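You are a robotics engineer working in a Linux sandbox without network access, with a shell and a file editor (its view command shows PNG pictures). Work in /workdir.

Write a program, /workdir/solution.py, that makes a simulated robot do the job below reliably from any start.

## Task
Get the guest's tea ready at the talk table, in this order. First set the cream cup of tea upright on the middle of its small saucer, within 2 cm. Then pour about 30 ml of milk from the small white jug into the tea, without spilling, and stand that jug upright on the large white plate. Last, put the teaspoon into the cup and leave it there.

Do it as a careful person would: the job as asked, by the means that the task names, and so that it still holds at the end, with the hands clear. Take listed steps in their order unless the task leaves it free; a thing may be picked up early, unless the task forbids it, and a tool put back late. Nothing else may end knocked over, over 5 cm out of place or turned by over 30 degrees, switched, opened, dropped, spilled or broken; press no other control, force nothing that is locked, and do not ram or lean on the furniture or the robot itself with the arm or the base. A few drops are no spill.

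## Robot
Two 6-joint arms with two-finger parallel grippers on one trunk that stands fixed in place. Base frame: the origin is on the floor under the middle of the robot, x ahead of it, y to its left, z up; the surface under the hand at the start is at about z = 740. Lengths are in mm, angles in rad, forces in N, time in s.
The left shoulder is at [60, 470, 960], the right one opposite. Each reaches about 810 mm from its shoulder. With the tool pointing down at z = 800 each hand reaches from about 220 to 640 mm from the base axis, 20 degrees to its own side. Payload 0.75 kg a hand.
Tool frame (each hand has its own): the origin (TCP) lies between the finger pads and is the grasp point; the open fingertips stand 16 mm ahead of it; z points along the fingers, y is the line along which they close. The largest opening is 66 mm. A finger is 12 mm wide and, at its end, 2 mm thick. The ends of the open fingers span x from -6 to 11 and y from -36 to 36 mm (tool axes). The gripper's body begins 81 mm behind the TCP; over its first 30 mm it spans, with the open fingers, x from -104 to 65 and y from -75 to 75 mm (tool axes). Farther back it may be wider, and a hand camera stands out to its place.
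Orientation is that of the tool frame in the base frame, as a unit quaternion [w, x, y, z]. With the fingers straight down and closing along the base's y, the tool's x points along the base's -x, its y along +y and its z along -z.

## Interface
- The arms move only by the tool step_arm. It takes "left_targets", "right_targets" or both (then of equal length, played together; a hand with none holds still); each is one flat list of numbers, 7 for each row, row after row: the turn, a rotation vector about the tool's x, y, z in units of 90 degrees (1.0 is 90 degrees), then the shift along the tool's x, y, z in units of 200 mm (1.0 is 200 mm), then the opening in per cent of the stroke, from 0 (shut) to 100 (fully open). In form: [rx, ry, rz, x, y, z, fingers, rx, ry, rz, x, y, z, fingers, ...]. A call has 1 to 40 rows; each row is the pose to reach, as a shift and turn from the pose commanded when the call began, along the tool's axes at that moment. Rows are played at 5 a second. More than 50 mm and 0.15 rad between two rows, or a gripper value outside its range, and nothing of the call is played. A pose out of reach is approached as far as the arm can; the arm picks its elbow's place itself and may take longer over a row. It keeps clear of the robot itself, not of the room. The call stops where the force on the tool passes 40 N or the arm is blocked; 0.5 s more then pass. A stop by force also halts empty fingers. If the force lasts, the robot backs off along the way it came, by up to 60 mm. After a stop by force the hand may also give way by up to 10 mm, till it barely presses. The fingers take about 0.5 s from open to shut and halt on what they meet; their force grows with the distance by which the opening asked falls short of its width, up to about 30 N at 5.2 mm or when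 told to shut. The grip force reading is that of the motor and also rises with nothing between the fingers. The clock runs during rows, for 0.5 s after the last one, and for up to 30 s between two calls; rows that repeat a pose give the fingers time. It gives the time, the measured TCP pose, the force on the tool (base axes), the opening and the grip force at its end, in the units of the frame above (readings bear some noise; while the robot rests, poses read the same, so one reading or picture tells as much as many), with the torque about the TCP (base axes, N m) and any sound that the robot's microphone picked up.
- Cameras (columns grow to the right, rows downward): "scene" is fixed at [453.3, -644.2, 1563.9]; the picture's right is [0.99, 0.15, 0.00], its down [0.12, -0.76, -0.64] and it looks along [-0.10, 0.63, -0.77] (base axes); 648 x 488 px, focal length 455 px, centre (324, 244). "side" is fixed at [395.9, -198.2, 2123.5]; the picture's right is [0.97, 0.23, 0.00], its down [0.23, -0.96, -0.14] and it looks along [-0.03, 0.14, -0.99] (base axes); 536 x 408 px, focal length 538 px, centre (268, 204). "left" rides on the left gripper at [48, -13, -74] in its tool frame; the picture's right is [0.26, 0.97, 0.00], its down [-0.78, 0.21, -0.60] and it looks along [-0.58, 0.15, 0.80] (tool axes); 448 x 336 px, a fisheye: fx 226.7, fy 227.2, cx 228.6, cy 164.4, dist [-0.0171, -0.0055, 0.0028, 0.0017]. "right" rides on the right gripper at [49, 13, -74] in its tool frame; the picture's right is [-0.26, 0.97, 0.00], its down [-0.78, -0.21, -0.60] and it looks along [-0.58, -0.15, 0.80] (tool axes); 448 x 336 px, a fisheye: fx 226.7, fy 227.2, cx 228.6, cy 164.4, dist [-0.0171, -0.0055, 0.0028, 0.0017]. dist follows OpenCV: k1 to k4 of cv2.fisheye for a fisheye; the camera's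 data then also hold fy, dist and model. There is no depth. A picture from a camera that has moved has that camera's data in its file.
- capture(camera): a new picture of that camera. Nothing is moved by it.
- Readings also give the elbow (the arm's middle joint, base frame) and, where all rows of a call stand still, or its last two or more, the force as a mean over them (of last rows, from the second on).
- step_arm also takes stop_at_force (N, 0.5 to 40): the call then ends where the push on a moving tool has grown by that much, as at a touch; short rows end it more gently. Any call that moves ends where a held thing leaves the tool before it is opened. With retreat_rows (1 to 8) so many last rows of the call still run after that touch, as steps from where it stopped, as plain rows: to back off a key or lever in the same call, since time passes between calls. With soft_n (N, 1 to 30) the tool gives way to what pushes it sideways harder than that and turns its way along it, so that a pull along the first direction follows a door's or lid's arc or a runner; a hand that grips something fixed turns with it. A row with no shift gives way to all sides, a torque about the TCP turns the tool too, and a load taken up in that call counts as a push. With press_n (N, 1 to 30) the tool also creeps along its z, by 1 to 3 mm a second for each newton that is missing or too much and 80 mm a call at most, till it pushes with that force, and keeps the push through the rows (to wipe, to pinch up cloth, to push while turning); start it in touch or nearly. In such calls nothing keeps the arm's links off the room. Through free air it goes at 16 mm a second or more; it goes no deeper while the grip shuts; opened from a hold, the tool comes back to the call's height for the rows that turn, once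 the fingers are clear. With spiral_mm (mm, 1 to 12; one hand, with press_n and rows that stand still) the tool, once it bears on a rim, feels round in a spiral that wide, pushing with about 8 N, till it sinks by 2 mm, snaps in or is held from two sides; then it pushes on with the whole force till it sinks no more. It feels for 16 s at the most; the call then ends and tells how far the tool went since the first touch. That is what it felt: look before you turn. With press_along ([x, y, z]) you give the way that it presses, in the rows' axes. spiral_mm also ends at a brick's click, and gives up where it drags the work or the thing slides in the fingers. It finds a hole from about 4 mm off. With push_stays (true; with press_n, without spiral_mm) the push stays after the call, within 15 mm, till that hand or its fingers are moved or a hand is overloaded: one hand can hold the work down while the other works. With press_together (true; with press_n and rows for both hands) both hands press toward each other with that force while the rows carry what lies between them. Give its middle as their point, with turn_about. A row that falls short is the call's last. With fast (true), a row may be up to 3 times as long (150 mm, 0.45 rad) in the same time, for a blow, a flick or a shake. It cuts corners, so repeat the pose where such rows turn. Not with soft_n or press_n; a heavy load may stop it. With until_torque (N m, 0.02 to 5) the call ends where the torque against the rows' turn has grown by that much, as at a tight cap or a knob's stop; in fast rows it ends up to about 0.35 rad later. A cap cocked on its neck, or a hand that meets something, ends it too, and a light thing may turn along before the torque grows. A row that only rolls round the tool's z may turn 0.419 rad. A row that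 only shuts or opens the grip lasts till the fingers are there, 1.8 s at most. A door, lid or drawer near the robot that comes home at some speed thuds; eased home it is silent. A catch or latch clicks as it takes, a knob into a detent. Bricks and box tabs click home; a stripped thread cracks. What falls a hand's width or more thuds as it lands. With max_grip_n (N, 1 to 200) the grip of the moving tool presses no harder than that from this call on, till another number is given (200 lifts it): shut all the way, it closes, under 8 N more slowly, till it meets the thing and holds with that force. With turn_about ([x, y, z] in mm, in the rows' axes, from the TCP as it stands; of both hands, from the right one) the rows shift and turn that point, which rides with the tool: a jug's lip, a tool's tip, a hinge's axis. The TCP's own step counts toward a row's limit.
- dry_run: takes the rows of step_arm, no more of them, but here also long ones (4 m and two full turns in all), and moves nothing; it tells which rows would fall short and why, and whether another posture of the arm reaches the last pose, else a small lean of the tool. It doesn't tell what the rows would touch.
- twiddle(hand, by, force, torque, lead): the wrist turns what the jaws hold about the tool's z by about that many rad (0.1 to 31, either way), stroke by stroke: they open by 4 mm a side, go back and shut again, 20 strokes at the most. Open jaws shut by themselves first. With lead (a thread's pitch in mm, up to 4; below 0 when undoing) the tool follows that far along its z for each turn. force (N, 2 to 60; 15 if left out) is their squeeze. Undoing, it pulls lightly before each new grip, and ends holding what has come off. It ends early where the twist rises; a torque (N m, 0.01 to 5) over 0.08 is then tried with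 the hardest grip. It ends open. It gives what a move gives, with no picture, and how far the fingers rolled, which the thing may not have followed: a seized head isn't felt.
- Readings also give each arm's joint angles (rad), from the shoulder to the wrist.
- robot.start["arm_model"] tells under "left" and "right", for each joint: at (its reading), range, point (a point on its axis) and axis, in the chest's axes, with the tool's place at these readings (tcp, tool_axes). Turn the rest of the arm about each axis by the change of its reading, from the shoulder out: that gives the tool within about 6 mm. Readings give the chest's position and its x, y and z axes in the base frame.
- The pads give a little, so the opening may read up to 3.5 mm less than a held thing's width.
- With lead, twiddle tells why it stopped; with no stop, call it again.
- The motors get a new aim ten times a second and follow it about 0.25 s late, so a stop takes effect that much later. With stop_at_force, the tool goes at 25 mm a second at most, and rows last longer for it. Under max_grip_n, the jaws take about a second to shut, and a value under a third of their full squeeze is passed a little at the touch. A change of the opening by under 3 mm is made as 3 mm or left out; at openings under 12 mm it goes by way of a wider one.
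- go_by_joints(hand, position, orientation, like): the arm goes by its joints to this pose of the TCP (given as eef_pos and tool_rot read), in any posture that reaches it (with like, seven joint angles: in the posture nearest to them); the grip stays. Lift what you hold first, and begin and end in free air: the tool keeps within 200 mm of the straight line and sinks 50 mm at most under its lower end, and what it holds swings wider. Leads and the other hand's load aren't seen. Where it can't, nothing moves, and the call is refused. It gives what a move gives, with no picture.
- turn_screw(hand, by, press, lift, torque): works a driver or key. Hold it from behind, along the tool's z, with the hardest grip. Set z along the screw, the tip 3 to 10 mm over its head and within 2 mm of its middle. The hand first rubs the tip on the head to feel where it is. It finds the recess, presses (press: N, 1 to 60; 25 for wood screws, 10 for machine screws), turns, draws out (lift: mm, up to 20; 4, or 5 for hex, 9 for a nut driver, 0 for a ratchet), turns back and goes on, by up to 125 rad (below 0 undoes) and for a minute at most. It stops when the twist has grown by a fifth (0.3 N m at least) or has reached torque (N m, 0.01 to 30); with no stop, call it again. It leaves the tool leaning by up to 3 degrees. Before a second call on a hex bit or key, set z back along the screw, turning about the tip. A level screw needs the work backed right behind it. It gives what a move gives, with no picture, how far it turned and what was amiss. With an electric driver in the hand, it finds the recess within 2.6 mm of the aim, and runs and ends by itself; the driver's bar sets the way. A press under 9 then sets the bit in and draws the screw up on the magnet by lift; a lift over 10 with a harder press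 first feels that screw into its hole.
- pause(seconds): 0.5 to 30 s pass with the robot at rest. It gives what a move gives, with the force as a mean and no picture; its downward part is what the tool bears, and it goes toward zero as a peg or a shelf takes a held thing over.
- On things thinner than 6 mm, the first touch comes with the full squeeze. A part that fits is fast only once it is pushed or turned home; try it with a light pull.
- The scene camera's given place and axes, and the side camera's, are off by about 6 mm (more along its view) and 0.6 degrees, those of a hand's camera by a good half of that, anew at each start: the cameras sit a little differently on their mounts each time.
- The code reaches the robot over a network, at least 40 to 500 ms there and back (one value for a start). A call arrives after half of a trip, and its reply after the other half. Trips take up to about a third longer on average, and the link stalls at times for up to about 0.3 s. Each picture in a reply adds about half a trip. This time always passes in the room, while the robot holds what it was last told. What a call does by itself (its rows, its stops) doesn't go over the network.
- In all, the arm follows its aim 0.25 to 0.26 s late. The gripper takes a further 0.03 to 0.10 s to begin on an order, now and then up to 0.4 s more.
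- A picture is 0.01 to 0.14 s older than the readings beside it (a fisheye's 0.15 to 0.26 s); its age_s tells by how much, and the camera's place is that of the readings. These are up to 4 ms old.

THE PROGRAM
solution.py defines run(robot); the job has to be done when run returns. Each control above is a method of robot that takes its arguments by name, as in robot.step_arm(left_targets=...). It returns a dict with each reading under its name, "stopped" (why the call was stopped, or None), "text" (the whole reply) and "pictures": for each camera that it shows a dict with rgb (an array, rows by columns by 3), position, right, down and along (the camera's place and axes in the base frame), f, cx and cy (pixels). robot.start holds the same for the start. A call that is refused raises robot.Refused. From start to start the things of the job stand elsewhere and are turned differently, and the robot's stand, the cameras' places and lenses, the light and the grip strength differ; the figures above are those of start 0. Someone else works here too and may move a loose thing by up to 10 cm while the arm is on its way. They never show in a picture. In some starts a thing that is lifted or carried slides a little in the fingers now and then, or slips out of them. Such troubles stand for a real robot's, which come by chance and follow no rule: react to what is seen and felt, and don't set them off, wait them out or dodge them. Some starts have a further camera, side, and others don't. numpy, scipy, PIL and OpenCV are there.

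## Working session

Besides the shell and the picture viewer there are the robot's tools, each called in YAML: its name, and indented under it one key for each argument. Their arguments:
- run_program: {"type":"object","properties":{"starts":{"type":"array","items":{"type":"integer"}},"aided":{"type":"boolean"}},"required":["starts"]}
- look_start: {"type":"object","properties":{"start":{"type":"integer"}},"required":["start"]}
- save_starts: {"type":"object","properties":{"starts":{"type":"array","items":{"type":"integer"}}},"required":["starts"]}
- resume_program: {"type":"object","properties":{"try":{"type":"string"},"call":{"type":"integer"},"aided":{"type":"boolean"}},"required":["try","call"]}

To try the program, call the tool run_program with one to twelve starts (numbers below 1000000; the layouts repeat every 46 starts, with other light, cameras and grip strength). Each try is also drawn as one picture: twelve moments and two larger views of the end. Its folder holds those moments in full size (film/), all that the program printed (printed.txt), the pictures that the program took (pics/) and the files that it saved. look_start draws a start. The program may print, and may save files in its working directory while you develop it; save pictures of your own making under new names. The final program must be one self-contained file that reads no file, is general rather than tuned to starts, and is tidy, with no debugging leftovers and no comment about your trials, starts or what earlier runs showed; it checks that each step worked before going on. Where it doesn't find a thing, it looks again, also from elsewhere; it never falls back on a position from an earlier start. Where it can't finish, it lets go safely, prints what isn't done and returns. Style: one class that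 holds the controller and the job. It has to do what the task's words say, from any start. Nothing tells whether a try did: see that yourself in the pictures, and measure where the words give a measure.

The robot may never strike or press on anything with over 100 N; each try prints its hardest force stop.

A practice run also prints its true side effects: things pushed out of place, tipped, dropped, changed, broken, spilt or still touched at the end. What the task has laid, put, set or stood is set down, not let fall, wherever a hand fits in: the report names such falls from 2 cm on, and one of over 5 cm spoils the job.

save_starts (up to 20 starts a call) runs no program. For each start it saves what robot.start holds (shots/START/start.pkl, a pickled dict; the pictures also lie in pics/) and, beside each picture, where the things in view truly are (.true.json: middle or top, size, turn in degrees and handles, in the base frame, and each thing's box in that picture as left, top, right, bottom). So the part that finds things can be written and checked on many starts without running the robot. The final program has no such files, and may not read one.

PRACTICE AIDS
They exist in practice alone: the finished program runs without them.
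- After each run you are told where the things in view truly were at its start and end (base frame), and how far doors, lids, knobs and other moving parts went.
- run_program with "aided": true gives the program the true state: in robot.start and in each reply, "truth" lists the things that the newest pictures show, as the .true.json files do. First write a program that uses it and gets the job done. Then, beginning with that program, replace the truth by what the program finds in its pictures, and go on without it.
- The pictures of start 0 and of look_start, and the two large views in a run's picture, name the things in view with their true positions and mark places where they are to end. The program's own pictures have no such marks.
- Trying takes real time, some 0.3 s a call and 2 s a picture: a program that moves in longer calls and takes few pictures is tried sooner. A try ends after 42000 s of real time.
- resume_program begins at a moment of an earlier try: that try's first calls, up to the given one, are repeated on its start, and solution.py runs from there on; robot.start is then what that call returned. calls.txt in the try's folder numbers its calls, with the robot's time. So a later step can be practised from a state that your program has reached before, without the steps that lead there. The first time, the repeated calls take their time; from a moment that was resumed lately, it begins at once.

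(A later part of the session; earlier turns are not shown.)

```bash
cd /workdir; cat src/a_geom.py src/b_vision.py src/c_shapes.py
```

```text
"""Tea service: cup on its saucer, 30 ml of milk, jug on the plate, spoon in the cup.

Outlines of the things are matched to the edges in each picture. One filter estimates from
these matches where the things are and how far the cameras and the arms are off their readings.
Lengths are in mm and angles in rad. A pose is a 4 x 4 matrix; most helpers also take stacks.
"""
from contextlib import contextmanager, suppress
from itertools import islice, pairwise, product
from types import SimpleNamespace as Record

import cv2
import numpy as np
from scipy.interpolate import CubicSpline, PchipInterpolator
from scipy.spatial import cKDTree
from scipy.spatial.transform import Rotation

DEG = np.pi / 180
UP = np.array([0.0, 0.0, 1.0])
TABLE = 740.0


# ---------------------------------------------------------------- poses

def norm(v):
    return np.linalg.norm(v, axis=-1)


def unit(v):
    return v / (norm(v)[..., None] + 1e-12)


def rot(v):
    return cv2.Rodrigues(np.asarray(v, float))[0]


def rot_about(axis, angle):
    i, j = (axis + 1) % 3, (axis + 2) % 3
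    R = np.zeros(np.shape(angle) + (3, 3))
    R[..., axis, axis] = 1
    R[..., i, i] = R[..., j, j] = np.cos(angle)
    R[..., j, i], R[..., i, j] = np.sin(angle), -np.sin(angle)
    return R


def rot_x(angle):
    return rot_about(0, angle)


def rot_y(angle):
    return rot_about(1, angle)


def rot_z(angle):
    return rot_about(2, angle)


def rot_vector(R):
    return Rotation.from_matrix(R).as_rotvec()


def transposed(R):
    return np.swapaxes(R, -1, -2)


def pose(R=np.eye(3), p=(0, 0, 0)):
    T = np.zeros(np.broadcast_shapes(R.shape[:-2], np.shape(p)[:-1]) + (4, 4))
    T[..., :3, :3], T[..., :3, 3], T[..., 3, 3] = R, p, 1
    return T


def inverse(T):
    R = transposed(T[..., :3, :3])
    return pose(R, -(R @ T[..., :3, 3:])[..., 0])


def apply(T, points):
    points = np.asarray(points, float)
    shift = T[..., :3, 3] if points.ndim == 1 else T[..., None, :3, 3]
    return points @ transposed(T[..., :3, :3]) + shift


def shifted(T, by):
    return pose(T[..., :3, :3], T[..., :3, 3] + by)


def nudged(T, twist):
    """T turned about its own origin and shifted, both in the axes it is given in."""
    return pose(rot(twist[:3]) @ T[:3, :3], T[:3, 3] + twist[3:])


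def twist_between(A, B):
    return np.r_[rot_vector(B[:3, :3] @ A[:3, :3].T), B[:3, 3] - A[:3, 3]]


def heading(v):
    return np.arctan2(v[..., 1], v[..., 0])


def level(a):
    return np.stack([np.cos(a), np.sin(a), 0 * a], -1)


def wrap(a):
    return (a + np.pi) % (2 * np.pi) - np.pi


def tilt_of(T):
    return np.arccos(np.clip(T[..., 2, 2], -1, 1))


def pointing(azimuth, pitch):
    """Tool axes with level jaws, the fingers heading to azimuth and pitch below level."""
    return rot_z(azimuth) @ rot_y(pitch + np.pi / 2)


def grid(*axes):
    return [axis.ravel() for axis in np.meshgrid(*axes, indexing="ij")]


def eased(count):
    return (1 - np.cos(np.linspace(0, np.pi, count + 1))) / 2

# ---------------------------------------------------------------- pictures

def stated_pose(picture):
    u, _, v = np.linalg.svd(np.c_[picture["right"], picture["down"], picture["along"]])
    return pose(u @ v, picture["position"])


def project(picture, camera, points):
    c = (points - camera[:3, 3]) @ camera[:3, :3]
    if "dist" in picture:
        r = np.hypot(c[..., 0], c[..., 1]) + 1e-9
        angle = np.minimum(np.arctan2(r, c[..., 2]), 1.5)
        scale = angle * np.polyval([*picture["dist"][::-1], 1], angle ** 2) / r
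    else:
        scale = 1 / np.maximum(c[..., 2], 1.0)
    return np.stack([picture["cx"] + picture["f"] * scale * c[..., 0],
                     picture["cy"] + picture.get("fy", picture["f"]) * scale * c[..., 1]], -1)


def sample(image, uv):
    uv = uv.astype(np.float32)
    return cv2.remap(image, uv[..., 0], uv[..., 1], cv2.INTER_LINEAR,
                     borderMode=cv2.BORDER_REPLICATE)


def blur(image, sigma):
    return cv2.GaussianBlur(image, (0, 0), sigma)


def gradient(image):
    return np.dstack([cv2.Sobel(image, cv2.CV_32F, 1, 0), cv2.Sobel(image, cv2.CV_32F, 0, 1)]) / 8


def make_view(name, picture):
    """A picture with its edge maps: 16 directions of falling brightness, 8 of any change."""
    rgb = picture["rgb"].astype(np.float32)
    grey = rgb.mean(2)
    tint = rgb[..., 2] - rgb[..., :2].mean(2)
    lit = (grey > 110) & (grey < 250)
    channels, floors = [], []
    for plane, sigma in ((grey, 0.7), (tint, 1.0)):
        fine = gradient(blur(plane, sigma))
        size = norm(fine)
        floor = max(2.2 * np.median(size[lit]), 1.5) if lit.any() else 2.0
        sharp = np.maximum(size - 0.8 * norm(gradient(blur(plane, 2.5))), 0)
        sharp *= (size / (cv2.dilate(size, np.ones((3, 3))) + 1e-3)) ** 2
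        strength = sharp ** 2 / (sharp ** 2 + floor ** 2)
        falls = [-(fine @ level(k * np.pi / 8)[:2].astype(np.float32)) / (size + 1e-3)
                 for k in range(16)]
        channels.append(np.array([strength * np.maximum(f, 0) ** 6 for f in falls]))
        floors.append(floor)
    either = np.maximum(*channels)
    either = np.maximum(either[:8], either[8:])
    maps = np.concatenate([np.maximum(channels[0], 0.3 * np.concatenate([either] * 2)), either])
    planes = np.dstack([blur(grey, 0.6) / floors[0], blur(tint, 0.9) / floors[1]])
    return Record(name=name, picture=picture, rgb=rgb, grey=grey, planes=planes, maps=maps,
                  spread={}, blind=np.zeros(grey.shape, bool), match={})


def edge_maps(view, reach):
    """The edge maps widened by reach pixels, less the clutter around."""
    if reach not in view.spread:
        disc = cv2.getStructuringElement(cv2.MORPH_ELLIPSE, (2 * reach + 1,) * 2)
        maps = [blur(cv2.dilate(m * ~view.blind, disc), 0.6 + 0.6 * reach) for m in view.maps]
        width = 4 * reach + 13
        maps = np.array([m - 0.8 * cv2.blur(m, (width, width)) for m in maps])
        maps[:, view.blind] = 0
        maps[:, [0, -1]] = maps[:, :, [0, -1]] = 0
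        view.spread[reach] = (120 * maps).round().astype(np.int8)
    return view.spread[reach]


def edge_support(view, reach, uv, normal, polarity):
    """How well each point lies on an edge of its direction; uv may stack many guesses."""
    maps = edge_maps(view, reach)
    turn = np.round(np.arctan2(normal[..., 1], normal[..., 0]) * 8 / np.pi).astype(int)
    channel = np.where(polarity == 0, 16 + turn % 8, (turn + 8 * (polarity > 0)) % 16)
    u = np.clip(uv[..., 0] + 0.5, 0, maps.shape[2] - 1).astype(np.int16)
    v = np.clip(uv[..., 1] + 0.5, 0, maps.shape[1] - 1).astype(np.int16)
    return maps[channel, v, u] / np.float32(120)


def in_sight(view, uv):
    rows, columns = view.blind.shape
    u = np.clip(uv[..., 0] + 0.5, 0, columns - 1).astype(int)
    v = np.clip(uv[..., 1] + 0.5, 0, rows - 1).astype(int)
    return (u > 2) & (u < columns - 3) & (v > 2) & (v < rows - 3) & ~view.blind[v, u]


def nearest_edges(view, uv, normal, polarity, reach):
    """Offset along each normal to the most likely edge, and how clear that edge is."""
    steps = np.arange(-reach - 1.5, reach + 1.51, 0.5)
    line = uv[:, None] + steps[:, None] * normal[:, None]
    along = (normal[:, ::-1] * [1, -1])[:, None]
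    profile = sum(sample(view.planes, line + k * along) for k in (-1.5, 0, 1.5)) / 3
    slope = profile[:, 2:] - profile[:, :-2]
    size = np.hypot(slope[..., 0], 0.7 * slope[..., 1])
    before, here, after = size[:, :-2], size[:, 1:-1], size[:, 2:]
    offset = steps[2:-2] - 0.25 * (after - before) / np.minimum(after + before - 2 * here, -1e-6)
    clear = here ** 2 / (here ** 2 + 1.2) * ((here >= after) & (here > before))
    clear *= np.where(slope[:, 1:-1, 0] * polarity[:, None] < 0, 0.25, 1.0)
    best = np.argmax(clear * np.minimum(here, 8) ** 0.3 * np.exp(-1.4 * (offset / reach) ** 2), 1)
    rows = np.arange(len(uv))
    return np.clip(offset[rows, best], -reach, reach), clear[rows, best]


# ---------------------------------------------------------------- outlines
# An outline is a table of short tube pieces: centre, tangent, radius, slope of the radius,
# the side that is seen, and whether the picture turns darker (-1) or lighter (1) beyond it.

def band(centres, radius=0.0, sides=(1, -1), polarity=(0, 0), slope=0.0):
    centres = np.asarray(centres, float)
    tangents = unit(np.gradient(centres, axis=0))
    ones = np.ones(len(centres))
    return np.vstack([np.c_[centres, tangents, radius * ones, slope * ones, side * ones, dark * ones]
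                      for side, dark in zip(sides, polarity)])


def circle(radius, z, count=200):
    a = np.linspace(0, 2 * np.pi, count, endpoint=False)
    return np.c_[radius * np.cos(a), radius * np.sin(a), z + 0 * a]


def turned_wall(heights, radii, low, high):
    profile = PchipInterpolator(heights, radii)
    z = np.linspace(low, high, 240)
    return band(np.c_[0 * z, 0 * z, z], profile(z), slope=profile(z, 1))


def loop(xs, zs, count=90):
    xz = CubicSpline(range(len(xs)), np.c_[xs, zs])(np.linspace(0, len(xs) - 1, count))
    return np.insert(xz, 1, 0, axis=1)


def silhouette(pieces, eye):
    """Where the sight lines from eye graze the pieces: points, normals, and which exist."""
    centre, tangent = pieces[:, :3], pieces[:, 3:6]
    radius, slope, side = pieces[:, 6:7], pieces[:, 7:8], pieces[:, 8:9]
    height = ((eye - centre) * tangent).sum(1, keepdims=True)
    across = eye - centre - height * tangent
    cosine = (radius + slope * height) / (norm(across)[:, None] + 1e-9)
    exists = np.abs(cosine[:, 0]) < 0.995
    cosine = np.clip(cosine, -1, 1)
    out = cosine * unit(across) + side * np.sqrt(1 - cosine ** 2) * np.cross(tangent, unit(across))
    return centre + radius * out, unit(out - slope * tangent), exists


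def behind(shape, points, eye, slack):
    """Which points the shape's round body hides from eye, all in the shape's frame."""
    ray, half = unit(eye - points), shape.heights[-1] / 2
    size = np.hypot(half, max(shape.radii))
    first = np.clip(((half * UP - points) * ray).sum(1) - size, 2, norm(eye - points))
    p = points[:, None] + (first[:, None] + np.arange(0, 2 * size, 4))[..., None] * ray[:, None]
    wall = np.interp(p[..., 2], shape.heights, shape.radii, left=-99, right=-99)
    return (np.hypot(p[..., 0], p[..., 1]) < wall + slack).any(1)


def outline(shape, place, picture, camera, spacing=3.0):
    """The shape's visible outline at place, thinned to about spacing pixels."""
    eye = apply(inverse(place), camera[:3, 3])
    points, normals, exists = silhouette(shape.pieces, eye)
    uv = project(picture, camera, apply(place, points))
    run = np.cumsum(np.minimum(norm(np.diff(uv, axis=0)), spacing)) // spacing
    index = 1 + np.flatnonzero((np.diff(run, prepend=0) > 0) & exists[1:])
    if shape.shows:
        index = index[shape.shows(shape, points[index], normals[index], shape.pieces[index], eye)]
    world = apply(place, points[index])
    normal = unit(project(picture, camera, world + 0.2 * normals[index] @ place[:3, :3].T) - uv[index])
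    return Record(points=world, uv=uv[index], normal=normal, polarity=shape.pieces[index, 9])


def part_of(line, keep):
    return Record(**{key: value[keep] for key, value in vars(line).items()})


def pixel_slopes(picture, camera, line):
    """How each outline point's pixel moves with the point: n x 2 x 3."""
    return np.stack([project(picture, camera, line.points + 0.01 * axis) - line.uv
                     for axis in np.eye(3)], -1) / 0.01


# ---------------------------------------------------------------- the things
# Each stands on z = 0 about its z axis. Handles point along x; the spoon's bowl does too.

def thing(heights, radii, pieces, shows=None, knobs=(), turns=False):
    return Record(heights=heights, radii=radii, pieces=np.vstack(pieces), shows=shows,
                  knobs=np.reshape(knobs, (-1, 4)), turns=turns)


def knobs_along(centres, radius):
    return np.c_[centres, np.full(len(centres), radius)]


def through_mouth(points, eye, slack):
    """Which points inside the cup the eye sees over its rim."""
    at_rim = points + (CUP_RIM[1] - points[:, 2:]) / (eye[2] - points[:, 2:]) * (eye - points)
    return (norm(at_rim[:, :2]) < CUP_RIM[0] - slack) & (eye[2] > CUP_RIM[1])


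def cup_shape(tea_level=None):
    def shows(shape, points, normals, pieces, eye):
        foot_top = (pieces[:, 2] < 15) & (pieces[:, 9] < 0) & (normals[:, 2] > -0.1)
        return np.where(pieces[:, 9] > 0, through_mouth(points, eye, 3),
                        ~behind(shape, points, eye, -1) & ~foot_top)

    heights, radii = [0, 5, 13, 22, 36, 54, 71], [29, 33, 41.0, 42.3, 42.1, 42.7, 44.3]
    handle = loop([40.1, 52.7, 64, 67.3, 58.1, 40.2], [16.4, 23.6, 34.6, 53.2, 64.4, 61])[9:-9]
    pieces = [turned_wall(heights[2:], radii[2:], 15, 69), band(handle, 4.0),
              band(circle(*CUP_RIM), 1.6, polarity=(0, -1)),
              band(circle(31.7, 13.4), 9.1, (1,), (-1,))]
    if tea_level:
        pieces.append(band(circle(TEA_RADIUS, tea_level), 0, (1,), (1,)))
    return thing(heights, radii, pieces, shows, knobs_along(handle[::8], 6), turns=True)


def jug_shape():
    def shows(shape, points, normals, pieces, eye):
        under_spout = (pieces[:, 6] > 15) & (points[:, 2] > 76) & (points[:, 0] < -18)
        return ~behind(shape, points, eye, -1) & ~under_spout

    heights = [0, 8, 20, 32, 44, 56, 68, 80, 90, 98]
    radii = [27.2, 30.5, 34.1, 37.0, 36.3, 33.6, 31.3, 29.0, 29.6, 30.5]
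    around = np.linspace(-np.pi, np.pi, 200, endpoint=False)
    rim = circle(29.5 + 7.5 * np.exp(-np.abs(around / 0.35) ** 1.8), 99.8)
    handle = loop([33.2, 55.8, 70.3, 64.5, 48.5, 27.7], [33.4, 37.5, 62, 80.1, 87.5, 82.1])[6:-9]
    pieces = [turned_wall(heights, radii, 4, 95), band(rim, 1.2, polarity=(0, -1)),
              band(handle, 5.2)]
    knobs = np.vstack([knobs_along(handle[::6], 6), [-30, 0, 96, 8]])
    return thing(heights, radii, pieces, shows, knobs, turns=True)


def dish_shape(radius, height, lip):
    return thing([0, height + 2], [0.6 * radius, radius + lip],
                 [band(circle(radius, height, 320), lip, (1,), (-1,))])


def glass_shape():
    heights, radii = [0, 150], [33, 37.5]
    return thing(heights, radii, [turned_wall(heights, radii, 5, 145),
                                  band(circle(36.3, 149), 1.0, polarity=(1, 1))])


def spoon_shape():
    a = np.linspace(-155, 155, 70) * DEG
    bowl = np.c_[47.1 + 21.3 * np.cos(a), 12.9 * np.sin(a) * (1 - 0.11 * np.cos(a)), 9.6 + 0 * a]
    x = np.linspace(-65, 17, 50)
    width, z = PchipInterpolator([-66, -50, -25, 0, 18], [
        [3.5, 2.2], [3.4, 1.6], [2.35, 6.3], [1.2, 11.0], [0.9, 13.5]])(x).T
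    a = np.linspace(105, 255, 9) * DEG
    end = np.c_[4 * np.cos(a) - 64, 3.5 * np.sin(a), 2.2 + 0 * a]
    edges = bowl, np.c_[x, width, z][::-1], end, np.c_[x, -width, z]
    knobs = np.vstack([knobs_along(np.c_[x, 0 * x, z][::7], 5), [38, 0, 5, 12], [56, 0, 5, 12]])
    return thing([0, 1], [0, 0], [band(edge, 0.8, (1,), (1,)) for edge in edges],
                 knobs=knobs, turns=True)


def skin(shape):
    """Points that cover the thing's outside."""
    rings = [circle(radius, z, 14) for z, radius in zip(shape.heights, shape.radii) if radius]
    corners = np.vstack([np.eye(3), -np.eye(3)])
    return np.vstack(rings + [knob[:3] + knob[3] * corners for knob in shape.knobs])


def gap_to(shape, place, points):
    """Distance of each point from the thing, taken as solid."""
    local = apply(inverse(place), points)
    z = local[..., 2]
    side = norm(local[..., :2]) - np.interp(z, shape.heights, shape.radii)
    end = np.maximum(z - shape.heights[-1], -z)
    gap = np.hypot(np.maximum(side, 0), np.maximum(end, 0)) + np.minimum(np.maximum(side, end), 0)
    near = gap < 90
    for *centre, radius in shape.knobs:
        gap[near] = np.minimum(gap[near], norm(local[near] - centre) - radius)
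    return gap


CUP_RIM = 42.6, 72.4
TEA_RADIUS = 39.7
TEA_LEVEL = 44.0
LIP = np.array([-38.0, 0.0, 100.0])
SPOON_TIP = np.array([68.4, 0.0, 8.0])
```

```bash
cd /workdir; cat src/d_arm.py src/d_grips.py
```

```text
# ---------------------------------------------------------------- the arms

HANDS = {"left": -1.0, "right": 1.0}
UPPER_ARM = np.array([60.0, 0.0, 300.0])
FOREARM, WRIST_TO_TCP = 300.0, 199.8
JOINTS_LOW = np.array([-1.5, -1.0, 0.78, -2.6, 0.25, -2.85])
JOINTS_HIGH = np.array([2.2, 1.12, 2.7, 2.6, 2.08, 2.85])
MOMENT_EASY, MOMENT_HIGH = 11.7, 12.85


def other_than(hand):
    return "left" if hand == "right" else "right"


def shoulder(hand):
    return np.array([60.0, -470.0 * HANDS[hand], 960.0])


def parked(hand):
    """Out of the other arm's way and of the fixed cameras' view of the table."""
    return pose(pointing(-20 * DEG * HANDS[hand], 90 * DEG), [255, -560 * HANDS[hand], 1030])


def arm_frames(hand, q):
    """The tool's pose, and each joint's axis and a point on it."""
    side = HANDS[hand]
    upper = rot_z(side * q[..., 0]) @ rot_y(q[..., 1])
    fore = upper @ rot_y(q[..., 2] - np.pi / 2) @ rot_x(side * q[..., 3])
    tool = fore @ rot_y(q[..., 4]) @ rot_x(side * q[..., 5]) @ rot_y(np.pi / 2)
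    elbow = shoulder(hand) + upper @ UPPER_ARM
    wrist = elbow + FOREARM * fore[..., 0]
    base = shoulder(hand) + 0 * elbow
    axes = [side * UP + 0 * elbow, upper[..., 1], upper[..., 1],
            side * fore[..., 0], fore[..., 1], side * tool[..., 2]]
    return (pose(tool, wrist + WRIST_TO_TCP * tool[..., 2]), np.stack(axes, -2),
            np.stack([base, base, elbow, wrist, wrist, wrist], -2))


def tool_pose(hand, q):
    return arm_frames(hand, q)[0]


def solve_arm(hand, T):
    """Joint angles for the tool's pose with the wrist bent down; NaN where out of reach."""
    side, upper = HANDS[hand], norm(UPPER_ARM)
    wrist = T[..., :3, 3] - WRIST_TO_TCP * T[..., :3, 2] - shoulder(hand)
    waist, far = heading(wrist), norm(wrist)
    rise = np.arcsin(wrist[..., 2] / far)
    far = np.where(far < upper + FOREARM, far, np.nan)
    lift = np.arccos((upper ** 2 + far ** 2 - FOREARM ** 2) / (2 * upper * far)) + rise
    dip = np.arccos((FOREARM ** 2 + far ** 2 - upper ** 2) / (2 * FOREARM * far)) - rise
    lean = np.arctan2(UPPER_ARM[2], UPPER_ARM[0]) - lift
    M = transposed(rot_z(waist) @ rot_y(dip)) @ T[..., :3, :3] @ rot_y(-np.pi / 2)
    return np.stack([side * waist, lean, dip - lean + np.pi / 2,
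                     side * np.arctan2(M[..., 1, 0], -M[..., 2, 0]),
                     np.arccos(np.clip(M[..., 0, 0], -1, 1)),
                     side * np.arctan2(M[..., 0, 1], M[..., 0, 2])], -1)


def shoulder_moment(q, load):
    """What the arm's own weight and a load in kg put on the shoulder, in N m."""
    lean, dip = q[..., 1], q[..., 1] + q[..., 2] - np.pi / 2
    elbow = UPPER_ARM[0] * np.cos(lean) + UPPER_ARM[2] * np.sin(lean)
    wrist = elbow + FOREARM * np.cos(dip)
    ahead = np.cos(dip) * np.cos(q[..., 4]) - np.sin(dip) * np.sin(q[..., 4]) * np.cos(q[..., 3])
    return 9.81e-3 * (0.9 * (elbow + 1.5 * wrist + 80 * ahead) + load * (wrist + WRIST_TO_TCP * ahead))


def joint_margin(q, load=0.0):
    """Room to the nearest joint limit or to the most that the shoulder can lift, in rad."""
    room = np.minimum(q - JOINTS_LOW, JOINTS_HIGH - q) * [1, 1, 0.6, 1, 1, 1]
    strength = np.minimum(0.25 * (MOMENT_HIGH - shoulder_moment(q, load)),
                          3 * (q[..., 2] - 0.64 - 0.38 * load))
    return np.nan_to_num(np.minimum(room.min(-1), strength), nan=-9)


def path_margin(q, load=0.0):
    """The least joint margin along each path; negative where the wrist would flip."""
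    jump = np.nan_to_num(np.abs(np.diff(q, axis=-2))).max((-1, -2), initial=0)
    return np.where(jump < 0.7, joint_margin(q, load).min(-1), -9)


def joint_lags(q, load):
    """How far weight and friction leave each joint off its command, turning back and forward."""
    moment = shoulder_moment(q, load)
    return DEG * np.array([[0.18, 0.2 + 0.26 * moment, 0.7, 0.15, 0.3, 0.15],
                           [-0.17, 0.04 * moment, -0.2, -0.23, -0.15, -0.3]])


def lag_shares(way):
    """Weights of the two lags for joints that last turned this way, from -1 to 1."""
    return np.array([1 - way, 1 + way]) / 2


def stretched(q, load):
    """Whether friction would read as a collision if shoulder and elbow turned opposite ways."""
    return q[..., 2] < 0.97 + 0.4 * load


def resampled(path, run, along):
    return np.stack([np.interp(along, run, q) for q in path.T], 1)


def stairs(hand, path, load):
    """The path in legs; a stretched arm rises by one of shoulder and elbow, then sinks by the other."""
    step, far = np.diff(path, axis=0), stretched(path, load)
    opposed = (step[:, 1] * step[:, 2] < 0) & (far[:-1] | far[1:])
    legs, done = [], 0
    for first, last in np.flatnonzero(np.diff(np.r_[0, opposed, 0])).reshape(-1, 2):
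        rise = (np.abs(path[last] - path[first])[1:3] * [2 * FOREARM, FOREARM]).min()
        if rise > 3:
            q = resampled(path, range(len(path)), np.linspace(first, last, 2 * int(rise / 25) + 3))
            tops = q[1::2].copy()
            tops[:, 1:3] = np.minimum(q[:-1:2], q[2::2])[:, 1:3]
            T, _, points = arm_frames(hand, q[1::2])
            q[1::2] = solve_arm(hand, shifted(T, (arm_frames(hand, tops)[2] - points)[:, -1]))
            legs += [path[done:first + 1], *np.stack([q[:-1], q[1:]], 1)]
            done = last
    return [leg for leg in [*legs, path[done:]] if len(leg) > 1]


def slab(sections, spacing):
    """Points on a body given by rectangles: rows of z, x from, x to, y from, y to."""
    sections = np.array(sections, float)
    spans = np.ptp(sections[:, 0]), np.ptp(sections[:, 1:3]), np.ptp(sections[:, 3:])
    w, u, v = grid(*[np.linspace(0, 1, int(span / spacing) + 2) for span in spans])
    z = sections[0, 0] + w * spans[0]
    x0, x1, y0, y1 = [np.interp(z, sections[:, 0], column) for column in sections[:, 1:].T]
    on_face = (w % 1 == 0) | (u % 1 == 0) | (v % 1 == 0)
    return np.c_[x0 + u * (x1 - x0), y0 + v * (y1 - y0), z][on_face]


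def finger_parts(width, spacing):
    """Convex parts of both fingers, in the tool's frame."""
    sections = [[-81, -26, 18, 7, 26], [-56, -27, 19, 7, 26], [-47, -25, 27, 6.5, 26],
                [-36, -21, 20, 5, 23], [-8, -11, 13, 2.5, 13], [17, -2, 8, 0, 2.3]]
    parts = [slab(sections[i:j], spacing) + [0, width / 2, 0] for i, j in ((0, 4), (3, 6))]
    return parts + [part * [1, -1, 1] for part in parts]


def finger_shape(width):
    """The finger edges that a hand's own camera sees against the room."""
    outer = CubicSpline([0, 0.5, 1], [[8, 2.2, 16.9], [12.9, 13.1, -8], [17.5, 22.2, -30]])
    edges = [outer(np.linspace(1, 0.05, 38)), np.linspace([7.1, 0, 16.9], [-0.8, 0, 16.9], 10),
             np.linspace([-2.1, 0.1, 15.8], [-25.9, 6.7, -50], 59)]
    return thing([0, 1], [0, 0], [band((edge + [0, width / 2, 0]) * [1, side, 1], 0, (side,), (1,))
                                  for side in (1, -1) for edge in edges])


HAND_PARTS = [slab([[-111, -30, 30, -75, 75], [-81, -30, 30, -75, 75]], 25),
              slab([[-115, -104, 0, -40, 40], [-78, -104, 0, -40, 40]], 25),
              slab([[-125, 20, 68, -35, 35], [-68, 30, 68, -35, 35]], 25),
              slab([[-225, -35, 35, -35, 35], [-111, -45, 45, -45, 45]], 35)]
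LINK = slab([[0, -35, 35, -35, 35], [300, -35, 35, -35, 35]], 40)


def arm_parts(hand, q):
    """Convex parts of the arm behind the fingers, in the base frame."""
    T, axes, points = arm_frames(hand, q)
    parts = [apply(T, part) for part in HAND_PARTS]
    for joint in (1, 2):
        along = unit(points[..., joint + 1, :] - points[..., joint, :])
        R = np.stack([np.cross(axes[..., joint, :], along), axes[..., joint, :], along], -1)
        parts.append(apply(pose(R, points[..., joint, :]), LINK))
    return parts


def stride(hand, path):
    """Length of each step of a joint path, a rad of turn counting as 300 mm."""
    T = tool_pose(hand, path)
    turn = norm(rot_vector(transposed(T[:-1, :3, :3]) @ T[1:, :3, :3]))
    joint = np.abs(np.diff(path, axis=0)).max(1)
    return np.maximum(norm(np.diff(T[:, :3, 3], axis=0)), 300 * np.maximum(turn, joint))


def blend(A, B, count=12):
    """Poses along the straight way from A to B."""
    twist = twist_between(A, B)
    return np.array([nudged(A, share * twist) for share in np.linspace(0, 1, count)])


def rising(hand, q, by):
    """The joint path straight up, or up and toward the shoulder where the arm is too short."""
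    T = tool_pose(hand, q)
    inward = level(heading(shoulder(hand) - T[:3, 3]))
    for back in (0, 0.3, 0.8):
        path = solve_arm(hand, blend(T, shifted(T, by * (UP + back * inward)), 6))
        if joint_margin(path).min() >= min(0, joint_margin(q)) - 0.05:
            return path
    return q[None]


def gap_to_room(points):
    """Distance from the table, the robot's own platform and whatever stands at the ends."""
    x, y, z = np.moveaxis(points, -1, 0)
    platform = np.maximum(x - 182, z - 836)
    ends = np.maximum(np.maximum(450 - np.abs(y), 400 - x), z - 990)
    return np.minimum(z - TABLE, np.minimum(platform, ends))


# ---------------------------------------------------------------- grasps and goals
# Grasps are tool poses in a thing's frame; all are entered and left from straight above.
# A goal is a table of a carried thing's poses, options by steps, set at another thing's place.

PAD = np.array([3.0, 0.0, 17.0])
LIFT, APPROACH, HOVER = 20.0, 30.0, 65.0
DETOURS = sorted(product([LIFT, 30, 34, 40, 50, 85, 125, 170, 220], [0, -40, 40, -90, 90, -150, 150]),
                 key=lambda detour: 5 * detour[0] + abs(detour[1]))
TWIST_HIGH, SWING_HIGH, SLIDE_HIGH = 0.33, 17 * DEG, 7.5
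DRY_TILT = 35 * DEG
POUR_TILTS = np.arange(0, 71, 5) * DEG


def lifted(T, heights):
    return shifted(T, np.multiply.outer(heights, UP))


def pinches(turns, tips, sags, costs, **hold):
    """Grasps with the fingertips at tips, as made and as they are once the thing hangs."""
    hanging = Rotation.from_rotvec(sags).as_matrix() @ turns
    return Record(poses=pose(turns, tips - turns @ PAD), hanging=pose(hanging, tips - hanging @ PAD),
                  costs=costs, **hold)


def wall_pinches(radius, rim, sectors, leans, **hold):
    """One finger inside the vessel and one outside; the more they lean, the less deep.

    Leans below zero are kept small, as they bring the fingers' broad edge down on the rim.
    """
    around, way, lean = grid(np.r_[sectors, -sectors] * DEG, [-np.pi / 2, np.pi / 2], leans * DEG)
    depth = np.interp(lean, [20 * DEG, 45 * DEG], [23, 14]) + np.minimum(lean, 0) / (10 * DEG)
    tips = (radius * level(around) + np.outer(rim - depth, UP)
            + level(around + way) * (depth * np.tan(lean) / 2)[:, None])
    return pinches(pointing(around + way, np.pi / 2 - lean), tips,
                   4.5 * DEG * level(around + np.pi / 2), 0.5 * (lean - 15 * DEG) ** 2,
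                   widths=(2.0, 10.0), brink=rim - 9, **hold)


def stem_pinches():
    """Across the spoon's handle, with the fingertips just clear of the table."""
    way, lean, roll = grid([0, np.pi], np.arange(-40, 41, 10) * DEG, np.array([-10, 0, 10]) * DEG)
    tips = np.c_[-28 + 0 * lean, 0 * lean, 0.8 + 5 * np.abs(np.sin(lean)) + 5 * np.abs(roll)]
    return pinches(rot_x(roll) @ pointing(way, np.pi / 2 - lean), tips, 0 * tips,
                   0.5 * lean ** 2 + 2 * np.abs(roll), widths=(1.5, 9.5), opening=24, mass=0.02)


def all_round(steps):
    return pose(rot_z(np.arange(24) * 15 * DEG))[:, None] @ steps


def goal_at(on, steps, touching=(), watched=False):
    return Record(on=on, steps=steps, touching=touching, watched=watched)


def standing_on(dish, hover, seat, for_handle=0.0):
    return goal_at(dish, all_round(lifted(pose(p=(-for_handle, 0, 0)), [hover, seat])), [dish])


def pouring():
    """The jug from upright beside the cup through POUR_TILTS, its lip coming in over the rim."""
    tilts, out, up = np.array([[0, 12, 24, 36, 48, 60, 72], [86, 62, 38, 20, 13, 12, 12],
                               [50, 52, 52, 46, 36, 24, 15]])
    lip = PchipInterpolator(tilts * DEG, np.c_[out, 0 * out, CUP_RIM[1] + up])(POUR_TILTS)
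    steps = pose(rot_y(-POUR_TILTS), lip - rot_y(-POUR_TILTS) @ LIP)
    belly, share = apply(steps, [0, 0, 32]), np.clip(2 - POUR_TILTS / DRY_TILT * 2, 0, 1)
    swung = [shifted(steps, apply(pose(rot_z(swing * share)), belly[:, None])[:, 0] - belly)
             for swing in np.array([0, -45, 45, -90, 90]) * DEG]
    return goal_at("cup", np.concatenate([all_round(steps) for steps in swung]), watched=True)


def dipping():
    """The spoon above the cup, and with its tip just off the bottom."""
    tips = np.array([[16, 0, CUP_RIM[1] + 18], [16, 0, 10]])
    steps = [all_round(pose(R, tips - R @ SPOON_TIP)) for R in rot_y(np.array([58, 66, 74]) * DEG)]
    return goal_at("cup", np.concatenate(steps), ["cup", "saucer"])


def reach_of(hand, steps, grasps, load):
    """Least joint margin along the steps, for each grasp and each option.

    There is none where a tilted thing's weight would twist it round between the pads.
    """
    def margin(tool):
        twist = load * np.abs((np.cross(steps[..., :3, 2], UP) * tool[..., :3, 1]).sum(-1)).max(-1)
        return np.where(twist < TWIST_HIGH, path_margin(solve_arm(hand, tool), load), -9)

    return np.reshape([margin(steps @ grasp) for grasp in grasps], (len(grasps), len(steps)))


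def safest(options, count):
    """The least risky of so many options; the longer the search, the more risk ends it."""
    best = None
    for tried, option in enumerate(islice(options, count)):
        if option and (not best or option.risk < best.risk):
            best = option
        if best and best.risk <= 6 * tried + 2:
            break
    return best


def pour_tilt(jug):
    return np.arctan2(jug[2, 0], jug[2, 2])


GRASPS = dict(cup=wall_pinches(41.5, CUP_RIM[1], np.r_[40:180:10], np.r_[-30:41:10, 45],
                               opening=32, mass=0.35),
              jug=wall_pinches(28.5, LIP[2], np.r_[40, 50, 60, 80, 90, 100, 105],
                               np.r_[-20:31:10, 35, 40], opening=30, mass=0.37),
              spoon=stem_pinches())
SEATS = dict(cup=standing_on("saucer", 31, 5.0, 3.0), jug=standing_on("plate", 35, 5.5))
OFF_SEAT = dict(cup=12.0, jug=30.0)
POURING, DIPPING, ON_TABLE = pouring(), dipping(), standing_on(None, LIFT, 0)
```

```bash
cd /workdir; cat src/e_estimate.py src/e_find.py
```

```text
# ---------------------------------------------------------------- the controller and the job

class Hitch(Exception):
    """A step went wrong and may be tried again."""


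class Unfinished(Exception):
    """The job cannot go on."""


def spread(turn, shift):
    """Standard deviations of a pose, from degrees and mm."""
    return np.r_[np.broadcast_to(turn, 3) * DEG, np.broadcast_to(shift, 3)]


JOINT_ERROR = np.array([1.5, 0.9, 0.8, 2.6, 1.6, 2.2]) * DEG
JOINT_PLAY = np.array([0.12, 0.12, 0.15, 0.2, 0.2, 0.25]) * DEG
REVERSAL_SCATTER = np.array([0.9, 2.5, 1.5, 0.5, 0.5, 0.3])
BALANCED = np.array([0, 0.75, 0.45, 0, 0, 0])
STANDING = spread([0.05, 0.05, 8], [8, 8, 0.2])
HELD_MATCH, MATCH, FOUND, SURE = 0.28, 0.38, 0.44, 0.65
SHOWN, NEAR, RELAY_RISK = 0.3, 14.0, 30
HANDLED = "cup", "jug"
MILK, ML_PER_MM, ML_PER_RAD = 30.0, 4.7, 6.5 / DEG
WORK_AREA = (200, -440), (800, 330)
LOOKOUTS = np.array([[370, 60, TABLE], [400, -220, TABLE], [540, 120, TABLE], [580, -200, TABLE]])
CLEAR_AREA = (335, -310), (690, 210)
FREE_SPOTS = np.stack(grid(np.arange(340, 581, 40), np.arange(-140, 141, 40), [TABLE]), 1)


class TeaService:
    def __init__(self, robot):
        self.robot, self.reading, self.random = robot, robot.start, np.random.default_rng(0)
        self.shapes = dict(cup=cup_shape(TEA_LEVEL), saucer=dish_shape(64.8, 16.3, 0.35),
                           jug=jug_shape(), plate=dish_shape(98.0, 19.5, 1.3),
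                           spoon=spoon_shape(), glass=glass_shape())
        self.fixed = [name for name in ("scene", "side") if name in robot.start["pictures"]]
        names = [*self.shapes, *(f"{name} camera" for name in [*self.fixed, *HANDS]),
                 *(f"{hand} {part}" for hand in HANDS for part in ("error", "play"))]
        self.slot = {name: slice(6 * i, 6 * i + 6) for i, name in enumerate(names)}
        self.cov = np.zeros((6 * len(names),) * 2)
        self.value, self.parent, self.arms, self.views = {}, {}, {}, {}
        self.tea_before, self.poured, self.deepest = None, 0.0, DRY_TILT + 12 * DEG
        self.setbacks = self.dead_ends = 0
        self.empty = {name: [] for name in self.shapes}
        for name in self.fixed:
            self.assume(f"{name} camera", stated_pose(robot.start["pictures"][name]), spread(0.5, 5))
        for hand in HANDS:
            mount = inverse(self.read_pose(hand)) @ stated_pose(robot.start["pictures"][hand])
            self.assume(f"{hand} camera", mount, spread(0.28, 2.8), hand)
            self.assume(f"{hand} error", np.zeros(6), JOINT_ERROR)
            self.assume(f"{hand} play", np.zeros(6), JOINT_PLAY)
            self.arms[hand] = Record(command=self.read_pose(hand), way=np.ones(6), lag=np.zeros((2, 6)),
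                                     strength=MOMENT_EASY, grip=100.0, load=0.0,
                                     taken=None, way_back=None)

    # ------------------------------------------------------------ readings and the estimate

    def read_pose(self, hand):
        w, x, y, z = self.reading[f"{hand}_tool_rot"]
        return pose(Rotation.from_quat([x, y, z, w]).as_matrix(), self.reading[f"{hand}_eef_pos"])

    def read_joints(self, hand):
        return np.delete(self.reading[f"{hand}_joint angles"], 2)

    def width(self, hand):
        return self.reading[f"{hand}_grip_width"]

    def joint_error(self, hand):
        return self.value[f"{hand} error"] + self.value[f"{hand} play"]

    def joints(self, hand):
        return self.read_joints(hand) + self.joint_error(hand)

    def known(self):
        return [name for name in self.shapes if name in self.value]

    def held_by(self, hand):
        return [name for name in self.known() if self.parent[name] == hand]

    def holder(self, name):
        return self.parent.get(name)

    def assume(self, name, value, deviation, parent=None):
        slot = self.slot[name]
        self.value[name], self.parent[name] = value, parent
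        self.cov[slot] = self.cov[:, slot] = 0
        self.doubt(name, deviation)

    def doubt(self, name, deviation):
        self.cov[self.slot[name], self.slot[name]] += np.diag(deviation ** 2)

    def doubt_grip(self, name, turn, shift):
        """A held thing may have swung about the pads and slid between them."""
        lever = np.eye(6)
        lever[3:, :3] = np.cross(np.eye(3), self.value[name][:3, 3]).T
        lever = lever * spread([turn, 1.3 * turn, turn], [shift, 0.4 * shift, shift])
        self.cov[self.slot[name], self.slot[name]] += lever @ lever.T

    def belief(self):
        return dict(self.value), dict(self.parent), self.cov.copy()

    def believe(self, belief):
        self.value, self.parent, self.cov = dict(belief[0]), dict(belief[1]), belief[2].copy()

    @contextmanager
    def supposing(self, name, value=None, parent=None):
        """Try out a place for the thing; the estimate is as before afterwards."""
        belief = self.belief()
        if value is not None:
            self.assume(name, value, STANDING, parent)
        try:
            yield
        finally:
            self.believe(belief)

    def fade_play(self, hand, travel):
        """What is known of the joints' play holds less, the farther each has turned."""
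        slot, kept = self.slot[f"{hand} play"], np.exp(-(np.abs(travel) + norm(travel)) / 0.4)
        self.value[f"{hand} play"] = self.value[f"{hand} play"] * kept
        self.cov[slot] *= kept[:, None]
        self.cov[:, slot] *= kept
        self.doubt(f"{hand} play", JOINT_PLAY * np.sqrt(1 - kept ** 2))
        self.doubt(f"{hand} error", 0.03 * JOINT_ERROR * np.sqrt(np.abs(travel)))

    def locate(self, name):
        """Pose of a hand, camera or thing, and its motion about the origin per state error."""
        motion = np.zeros((6, len(self.cov)))
        if name is None:
            return np.eye(4), motion
        if name in HANDS:
            T, axes, points = arm_frames(name, self.joints(name))
            for part in ("error", "play"):
                motion[:, self.slot[f"{name} {part}"]] = np.c_[axes, np.cross(points, axes)].T
            return T, motion
        base, motion = self.locate(self.parent[name])
        T, R = base @ self.value[name], base[:3, :3]
        motion[:, self.slot[name]] = np.block([[R, 0 * R], [np.cross(T[:3, 3], R.T).T, R]])
        return T, motion

    def where(self, name):
        return self.locate(name)[0]

    def correct(self, prior, change):
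        for name, value in prior.items():
            step = change[self.slot[name]]
            self.value[name] = value + step if value.ndim == 1 else nudged(value, step)

    # ------------------------------------------------------------ seeing

    def view_of(self, camera, picture):
        """The picture prepared for matching, blind where the robot is in the way."""
        view = make_view(camera, picture)
        eye, blind = self.where(f"{camera} camera"), np.zeros(view.grey.shape, np.uint8)
        for hand in HANDS:
            parts = [apply(self.where(hand), part) for part in finger_parts(self.width(hand), 6)]
            if hand != camera:
                parts += arm_parts(hand, self.joints(hand))
            for part in parts:
                ahead = part[unit(part - eye[:3, 3]) @ eye[:3, 2] > 0.15]
                if len(ahead) > 2:
                    hull = cv2.convexHull(project(picture, eye, ahead).round().astype(np.int32))
                    cv2.fillConvexPoly(blind, hull, 1)
        view.blind = cv2.dilate(blind, np.ones((9, 9), np.uint8)) > 0
        if "dist" in picture:
            v, u = np.indices(blind.shape)
            view.blind |= np.hypot(u - picture["cx"], v - picture["cy"]) > 1.03 * picture["f"]
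        return view

    def visible_line(self, view, name, place, eye, spacing):
        """The part of a thing's outline that the view can show, and what share that is."""
        line = outline(self.shapes[name], place, view.picture, eye, spacing)
        seen = in_sight(view, line.uv) & (unit(line.points - eye[:3, 3]) @ eye[:3, 2] > 0.2)
        for other in {"cup", "jug", "glass"} & set(self.known()) - {name}:
            frame = inverse(self.where(other))
            seen &= ~behind(self.shapes[other], apply(frame, line.points),
                            apply(frame, eye[:3, 3]), 2)
        return part_of(line, seen), seen.mean() if seen.size else 0.0

    def shown(self, view, name, place):
        return self.visible_line(view, name, place, self.where(f"{view.name} camera"), 3.0)[1]

    def sightings(self, view, names, spacing=3.0):
        """Expected outlines in the view, each with its pixels' motion per state error."""
        eye, eye_motion = self.locate(f"{view.name} camera")
        lines = {}
        for name in names:
            if name == "fingers":
                place, motion = self.locate(view.name)
                line = outline(finger_shape(self.width(view.name)), place, view.picture, eye)
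                line = part_of(line, in_sight(view, line.uv))
            else:
                place, motion = self.locate(name)
                line = self.visible_line(view, name, place, eye, spacing)[0]
            if len(line.uv) * spacing > 24:
                slopes = pixel_slopes(view.picture, eye, line)
                line.motion = (np.concatenate([np.cross(line.points[:, None], slopes), slopes], -1)
                               @ (motion - eye_motion))
                lines[name] = line
        return lines

    def search(self, view, names, prior, root):
        """The state error, in standard deviations, that best lays the outlines on edges."""
        found, scatter = np.zeros(root.shape[1]), None
        for stage in range(9):
            lines = self.sightings(view, names, 5.0).values()
            if not lines:
                break
            uv, normal, polarity, motion = [np.concatenate([vars(line)[key] for line in lines])
                                            for key in ("uv", "normal", "polarity", "motion")]
            weight = np.concatenate([np.full(len(line.uv), min(0.8, 25 / len(line.uv)))
                                     for line in lines])
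            motion = motion @ root
            across = np.einsum("nc,nck->nk", normal, motion) / np.sqrt(len(uv))
            if scatter is None:
                _, size, ways = np.linalg.svd(across, full_matrices=False)
                scatter = 1.2 * ways[size > 0.2]
            blurred = np.linalg.norm(across @ scatter.T)
            if blurred < 0.5:
                break
            reach = min([5, 4, 3, 3, 2, 2, 1, 1, 1][stage], int(0.5 * blurred + 0.8))
            steps = self.random.standard_normal((2500, len(scatter))) @ scatter
            steps[0] = 0
            guesses = uv + (steps @ motion.reshape(-1, len(found)).T).reshape(len(steps), -1, 2)
            score = (edge_support(view, reach, guesses, normal, polarity) @ weight
                     - 0.25 * norm(found + steps) ** 2)
            best = steps[np.argsort(-score)[:40]]
            found = found + best[:5].mean(0)
            scatter = (best - best[:5].mean(0)) * np.sqrt(1.3 / len(best))
            self.correct(prior, root @ found)
        return found

    def fit(self, view, names, search=True):
        """Update the estimate with these things' outlines; tells how well each one matched."""
        size, ways = np.linalg.eigh(self.cov)
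        root = ways[:, size > 1e-12] * np.sqrt(size[size > 1e-12])
        prior = dict(self.value)
        found = self.search(view, names, prior, root) if search else np.zeros(root.shape[1])
        for reach, leniency in ((3.5, 0.65), (3, 0.8), (2.5, 1), (2, 1), (2, 1)):
            information, pull, match = np.eye(len(found)), np.zeros(len(found)), {}
            for name, line in self.sightings(view, names).items():
                offset, clear = nearest_edges(view, line.uv, line.normal, line.polarity, reach)
                weight = clear / (1 + (2 * offset / reach) ** 2) ** 2
                match[name] = weight.sum() / (len(weight) + 6)
                if match[name] > leniency * (HELD_MATCH if self.holder(name) else MATCH):
                    across = np.einsum("nc,nck->nk", line.normal, line.motion) @ root
                    weighted = across.T * weight * min(0.6, 50 / len(weight))
                    information += weighted @ across
                    pull += weighted @ (offset + across @ found)
            found = np.linalg.solve(information, pull)
            self.correct(prior, root @ found)
        self.cov = root @ np.linalg.solve(information, root.T)
        return match

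    def scan(self, view, name, corner, far_corner, step, yaws, z):
        """The spots of a grid, and the edge support of the thing at each yaw and spot."""
        eye, shape = self.where(f"{view.name} camera"), self.shapes[name]
        spots = np.stack(grid(*[np.arange(a, b, step) for a, b in zip(corner, far_corner)], [z]), 1)
        tile = np.clip(0.15 * (eye[2, 3] - z), 25, 100)
        tiles = np.unique(spots // tile, axis=0, return_inverse=True)[1].ravel()
        scores = np.zeros((len(yaws), len(spots)))
        for members in (tiles == i for i in range(tiles.max() + 1)):
            middle = spots[members].mean(0)
            distance = norm(middle - eye[:3, 3])
            if (middle - eye[:3, 3]) @ eye[:3, 2] < 0.35 * distance:
                continue
            reach = int(np.clip(round(0.6 * step * view.picture["f"] / distance), 1, 5))
            lines = [outline(shape, pose(rot_z(yaw), middle), view.picture, eye, 3.0 + reach)
                     for yaw in yaws]
            size = np.mean([len(line.uv) for line in lines]) + 10
            for i, line in enumerate(lines):
                slopes = pixel_slopes(view.picture, eye, line).reshape(-1, 3)
                moved = ((spots[members] - middle) @ slopes.T).reshape(members.sum(), -1, 2)
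                support = edge_support(view, reach, line.uv + moved, line.normal, line.polarity)
                scores[i, members] = support.sum(1) / size
        return spots, scores

    def match_at(self, view, name, place):
        line, share = self.visible_line(view, name, place, self.where(f"{view.name} camera"), 3.0)
        if len(line.uv) < 12 or share < SHOWN:
            return 0.0
        offset, clear = nearest_edges(view, line.uv, line.normal, line.polarity, 2.5)
        return (clear / (1 + (0.6 * offset) ** 2) ** 2).sum() / (len(clear) + 10)

    def candidates(self, view, name, corner, far_corner, z):
        """The likeliest places of the thing in that region, as (match, pose), best first."""
        turns = self.shapes[name].turns
        yaws = np.arange(0, 360, 15 if name == "spoon" else 90 if turns else 360) * DEG
        spots, scores = self.scan(view, name, corner, far_corner, 5, yaws, z)
        for other in set(self.known()) - {name}:
            if self.parent[other] is None and abs(self.where(other)[2, 3] - z) < 3:
                apart = 0.8 * (max(self.shapes[name].radii) + max(self.shapes[other].radii))
                scores[:, norm(spots - self.where(other)[:3, 3]) < apart] = 0
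        found = []
        while len(found) < 4 and scores.max() > 0.05:
            yaw, spot = yaws[scores.max(1).argmax()], spots[scores.max(0).argmax()]
            scores[:, norm(spots - spot) < 30] = 0
            for half, step, swings in ((9, 3, np.arange(0, 360, 10)), (3, 1, np.arange(-8, 9, 2))):
                tried = yaw + (swings if turns else swings[:1]) * DEG
                near, score = self.scan(view, name, spot[:2] - half, spot[:2] + half + 1, step, tried, z)
                yaw, spot = tried[score.max(1).argmax()], near[score.max(0).argmax()]
            place = pose(rot_z(yaw), spot)
            found.append((self.match_at(view, name, place), place))
        return sorted(found, key=lambda item: -item[0])

    def track_held(self, name, views):
        """Follow a held vessel that has sagged or slid in the fingers."""
        def trial(turn):
            with self.supposing(name):
                self.doubt_grip(name, turn, 0.4 * turn)
                return sum(self.fit(view, [name]).get(name, 0) for view in views), self.value[name]

        self.doubt_grip(name, 1, 0.5)
        match, grip = max(map(trial, (5, 10, 10, 15, 15, 20)), key=lambda result: result[0])
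        if match > max(trial(0)[0] + 0.04 * len(views), HELD_MATCH):
            self.assume(name, grip, spread(1.5, 1.5), self.holder(name))

    def look(self, camera, after=0.5):
        """Update the estimate with a picture, unless nothing has moved since that camera's last."""
        if camera not in self.views:
            self.reading = self.robot.pause(seconds=after)
            view = self.view_of(camera, self.robot.capture(camera=camera)["pictures"][camera])
            for name in set(self.held_by(camera)) & set(HANDLED):
                self.track_held(name, [view])
            view.match = self.fit(view, self.known())
            self.views[camera] = view
        return self.views[camera]

    # ------------------------------------------------------------ finding

    def moved(self, name, place):
        """How far the thing is from place, a rad of turn counting as 40 mm where it shows."""
        twist = twist_between(place, self.where(name))
        return norm(np.r_[twist[3:5], 40 * twist[2] * self.shapes[name].turns])

    def aim_handle(self, views, name):
        """Turn the cup or jug to where the views show its handle, if that is clearly elsewhere."""
        place, turns = self.where(name), np.arange(-180, 180, 3) * DEG
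        spot, yaws = place[:2, 3], heading(place[:3, 0]) + turns
        proof = sum(self.scan(view, name, spot, spot + 1, 2, yaws, place[2, 3])[1][:, 0]
                    for view in views)
        if proof.max() > proof[np.abs(turns) < 10 * DEG].max() + 0.035 / len(views) ** 2:
            self.value[name] = place @ pose(rot_z(turns[proof.argmax()]))
            self.doubt(name, spread([0, 0, 5], 0))

    def find_in(self, views, name, region, z=TABLE):
        """Search the region, and take a place that fits clearly better than the estimate."""
        def score(place, handicap):
            with self.supposing(name, place):
                matches = [self.fit(view, [name]).get(name, 0.0) for view in views]
                return 0.7 * max(matches) + 0.3 * sum(matches) - handicap, matches, self.belief()

        def trial(place):
            handicap = 0.03 + 0.1 * sum(norm(place[:2, 3] - spot) < 25 for spot in self.empty[name])
            if before is not None and norm((place - before)[:2, 3]) > NEAR:
                handicap += 0.1
            elif before is not None and name in HANDLED:
                place = pose(before[:3, :3], place[:3, 3])
            return score(place, handicap)

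        before = self.value.get(name)
        stayed = 0.0 if before is None else score(None, 0)[0]
        results = [trial(place) for view in views
                   for match, place in self.candidates(view, name, *region, z)
                   if match > 0.25 and (before is None or self.moved(name, place) > 4)]
        results = [result for result in results if result[0] > stayed and max(result[1]) > FOUND]
        if results:
            _, matches, belief = max(results, key=lambda result: result[0])
            self.believe(belief)
            for view, match in zip(views, matches):
                view.match[name] = match
        if name in HANDLED and name in self.value and len(views) > 1:
            self.aim_handle(views, name)
        return bool(results)

    def confirm(self, name, *cameras):
        """Whether a camera shows the thing in its place. A new place takes a second camera."""
        for camera in cameras:
            view, place = self.look(camera), self.where(name)
            if self.shown(view, name, place) > SHOWN:
                if view.match.get(name, 0) < SURE:
                    self.find_in([view], name, (place[:2, 3] - 125, place[:2, 3] + 125), place[2, 3])
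                if view.match.get(name, 0) > MATCH:
                    if name in HANDLED:
                        self.aim_handle([view], name)
                    if self.moved(name, place) < NEAR:
                        return True
        return False

    def look_around(self):
        """Catch up with whatever has been moved on the table."""
        for name in self.known():
            if name != "glass" and not self.holder(name):
                self.confirm(name, *self.fixed)

    def forget(self, name):
        self.empty[name].append(self.value.pop(name)[:2, 3])

    def seek(self, name, *cameras):
        """Make sure of where a thing stands, if need be with a free hand's camera."""
        if name not in self.value:
            self.find_in([self.look(camera) for camera in self.fixed], name, WORK_AREA)
        elif self.confirm(name, *cameras, *self.fixed):
            return
        free = [hand for hand in HANDS if not self.held_by(hand)]
        for turn, lookout in enumerate([*LOOKOUTS, *LOOKOUTS]):
            place = self.where(name) if name in self.value else pose(p=lookout)
            hands = sorted(free, key=lambda hand: norm(place[:3, 3] - shoulder(hand)))
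            elevation = (45, 65, 55)[turn % 3] * DEG
            hand = next((hand for hand in hands if self.vantage(hand, place[:3, 3], elevation)), None)
            if not hand:
                continue
            seen = name in self.value and self.confirm(name, hand)
            if not seen and name in self.value and self.moved(name, place) < NEAR:
                self.forget(name)
            if name not in self.value:
                self.find_in([self.look(camera) for camera in (hand, *self.fixed)], name, WORK_AREA)
            self.park(hand)
            if seen:
                return
        raise Unfinished(f"the {name} was not found")

    def survey(self):
        """Find the things in the first pictures, then look again with the arms out of the way."""
        pictures = self.robot.start["pictures"]
        for hand in HANDS:
            self.fit(make_view(hand, pictures[hand]), ["fingers"])
        views = [self.view_of(camera, pictures[camera]) for camera in [*self.fixed, *HANDS]]
        for name in ("plate", "cup", "saucer", "jug"):
            self.find_in(views[:1], name, WORK_AREA)
        for view in views:
            self.fit(view, self.known())
        for name in ("glass", "spoon", "plate", "cup", "saucer", "jug"):
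            self.find_in(views, name, WORK_AREA)
        for hand in HANDS:
            self.park(hand)
        for name in self.shapes:
            if self.look(self.fixed[0]).match.get(name, 0) < FOUND:
                self.find_in([self.look(camera) for camera in self.fixed], name, WORK_AREA)
        for name in self.shapes:
            if name not in self.value and name != "glass":
                self.seek(name)
```

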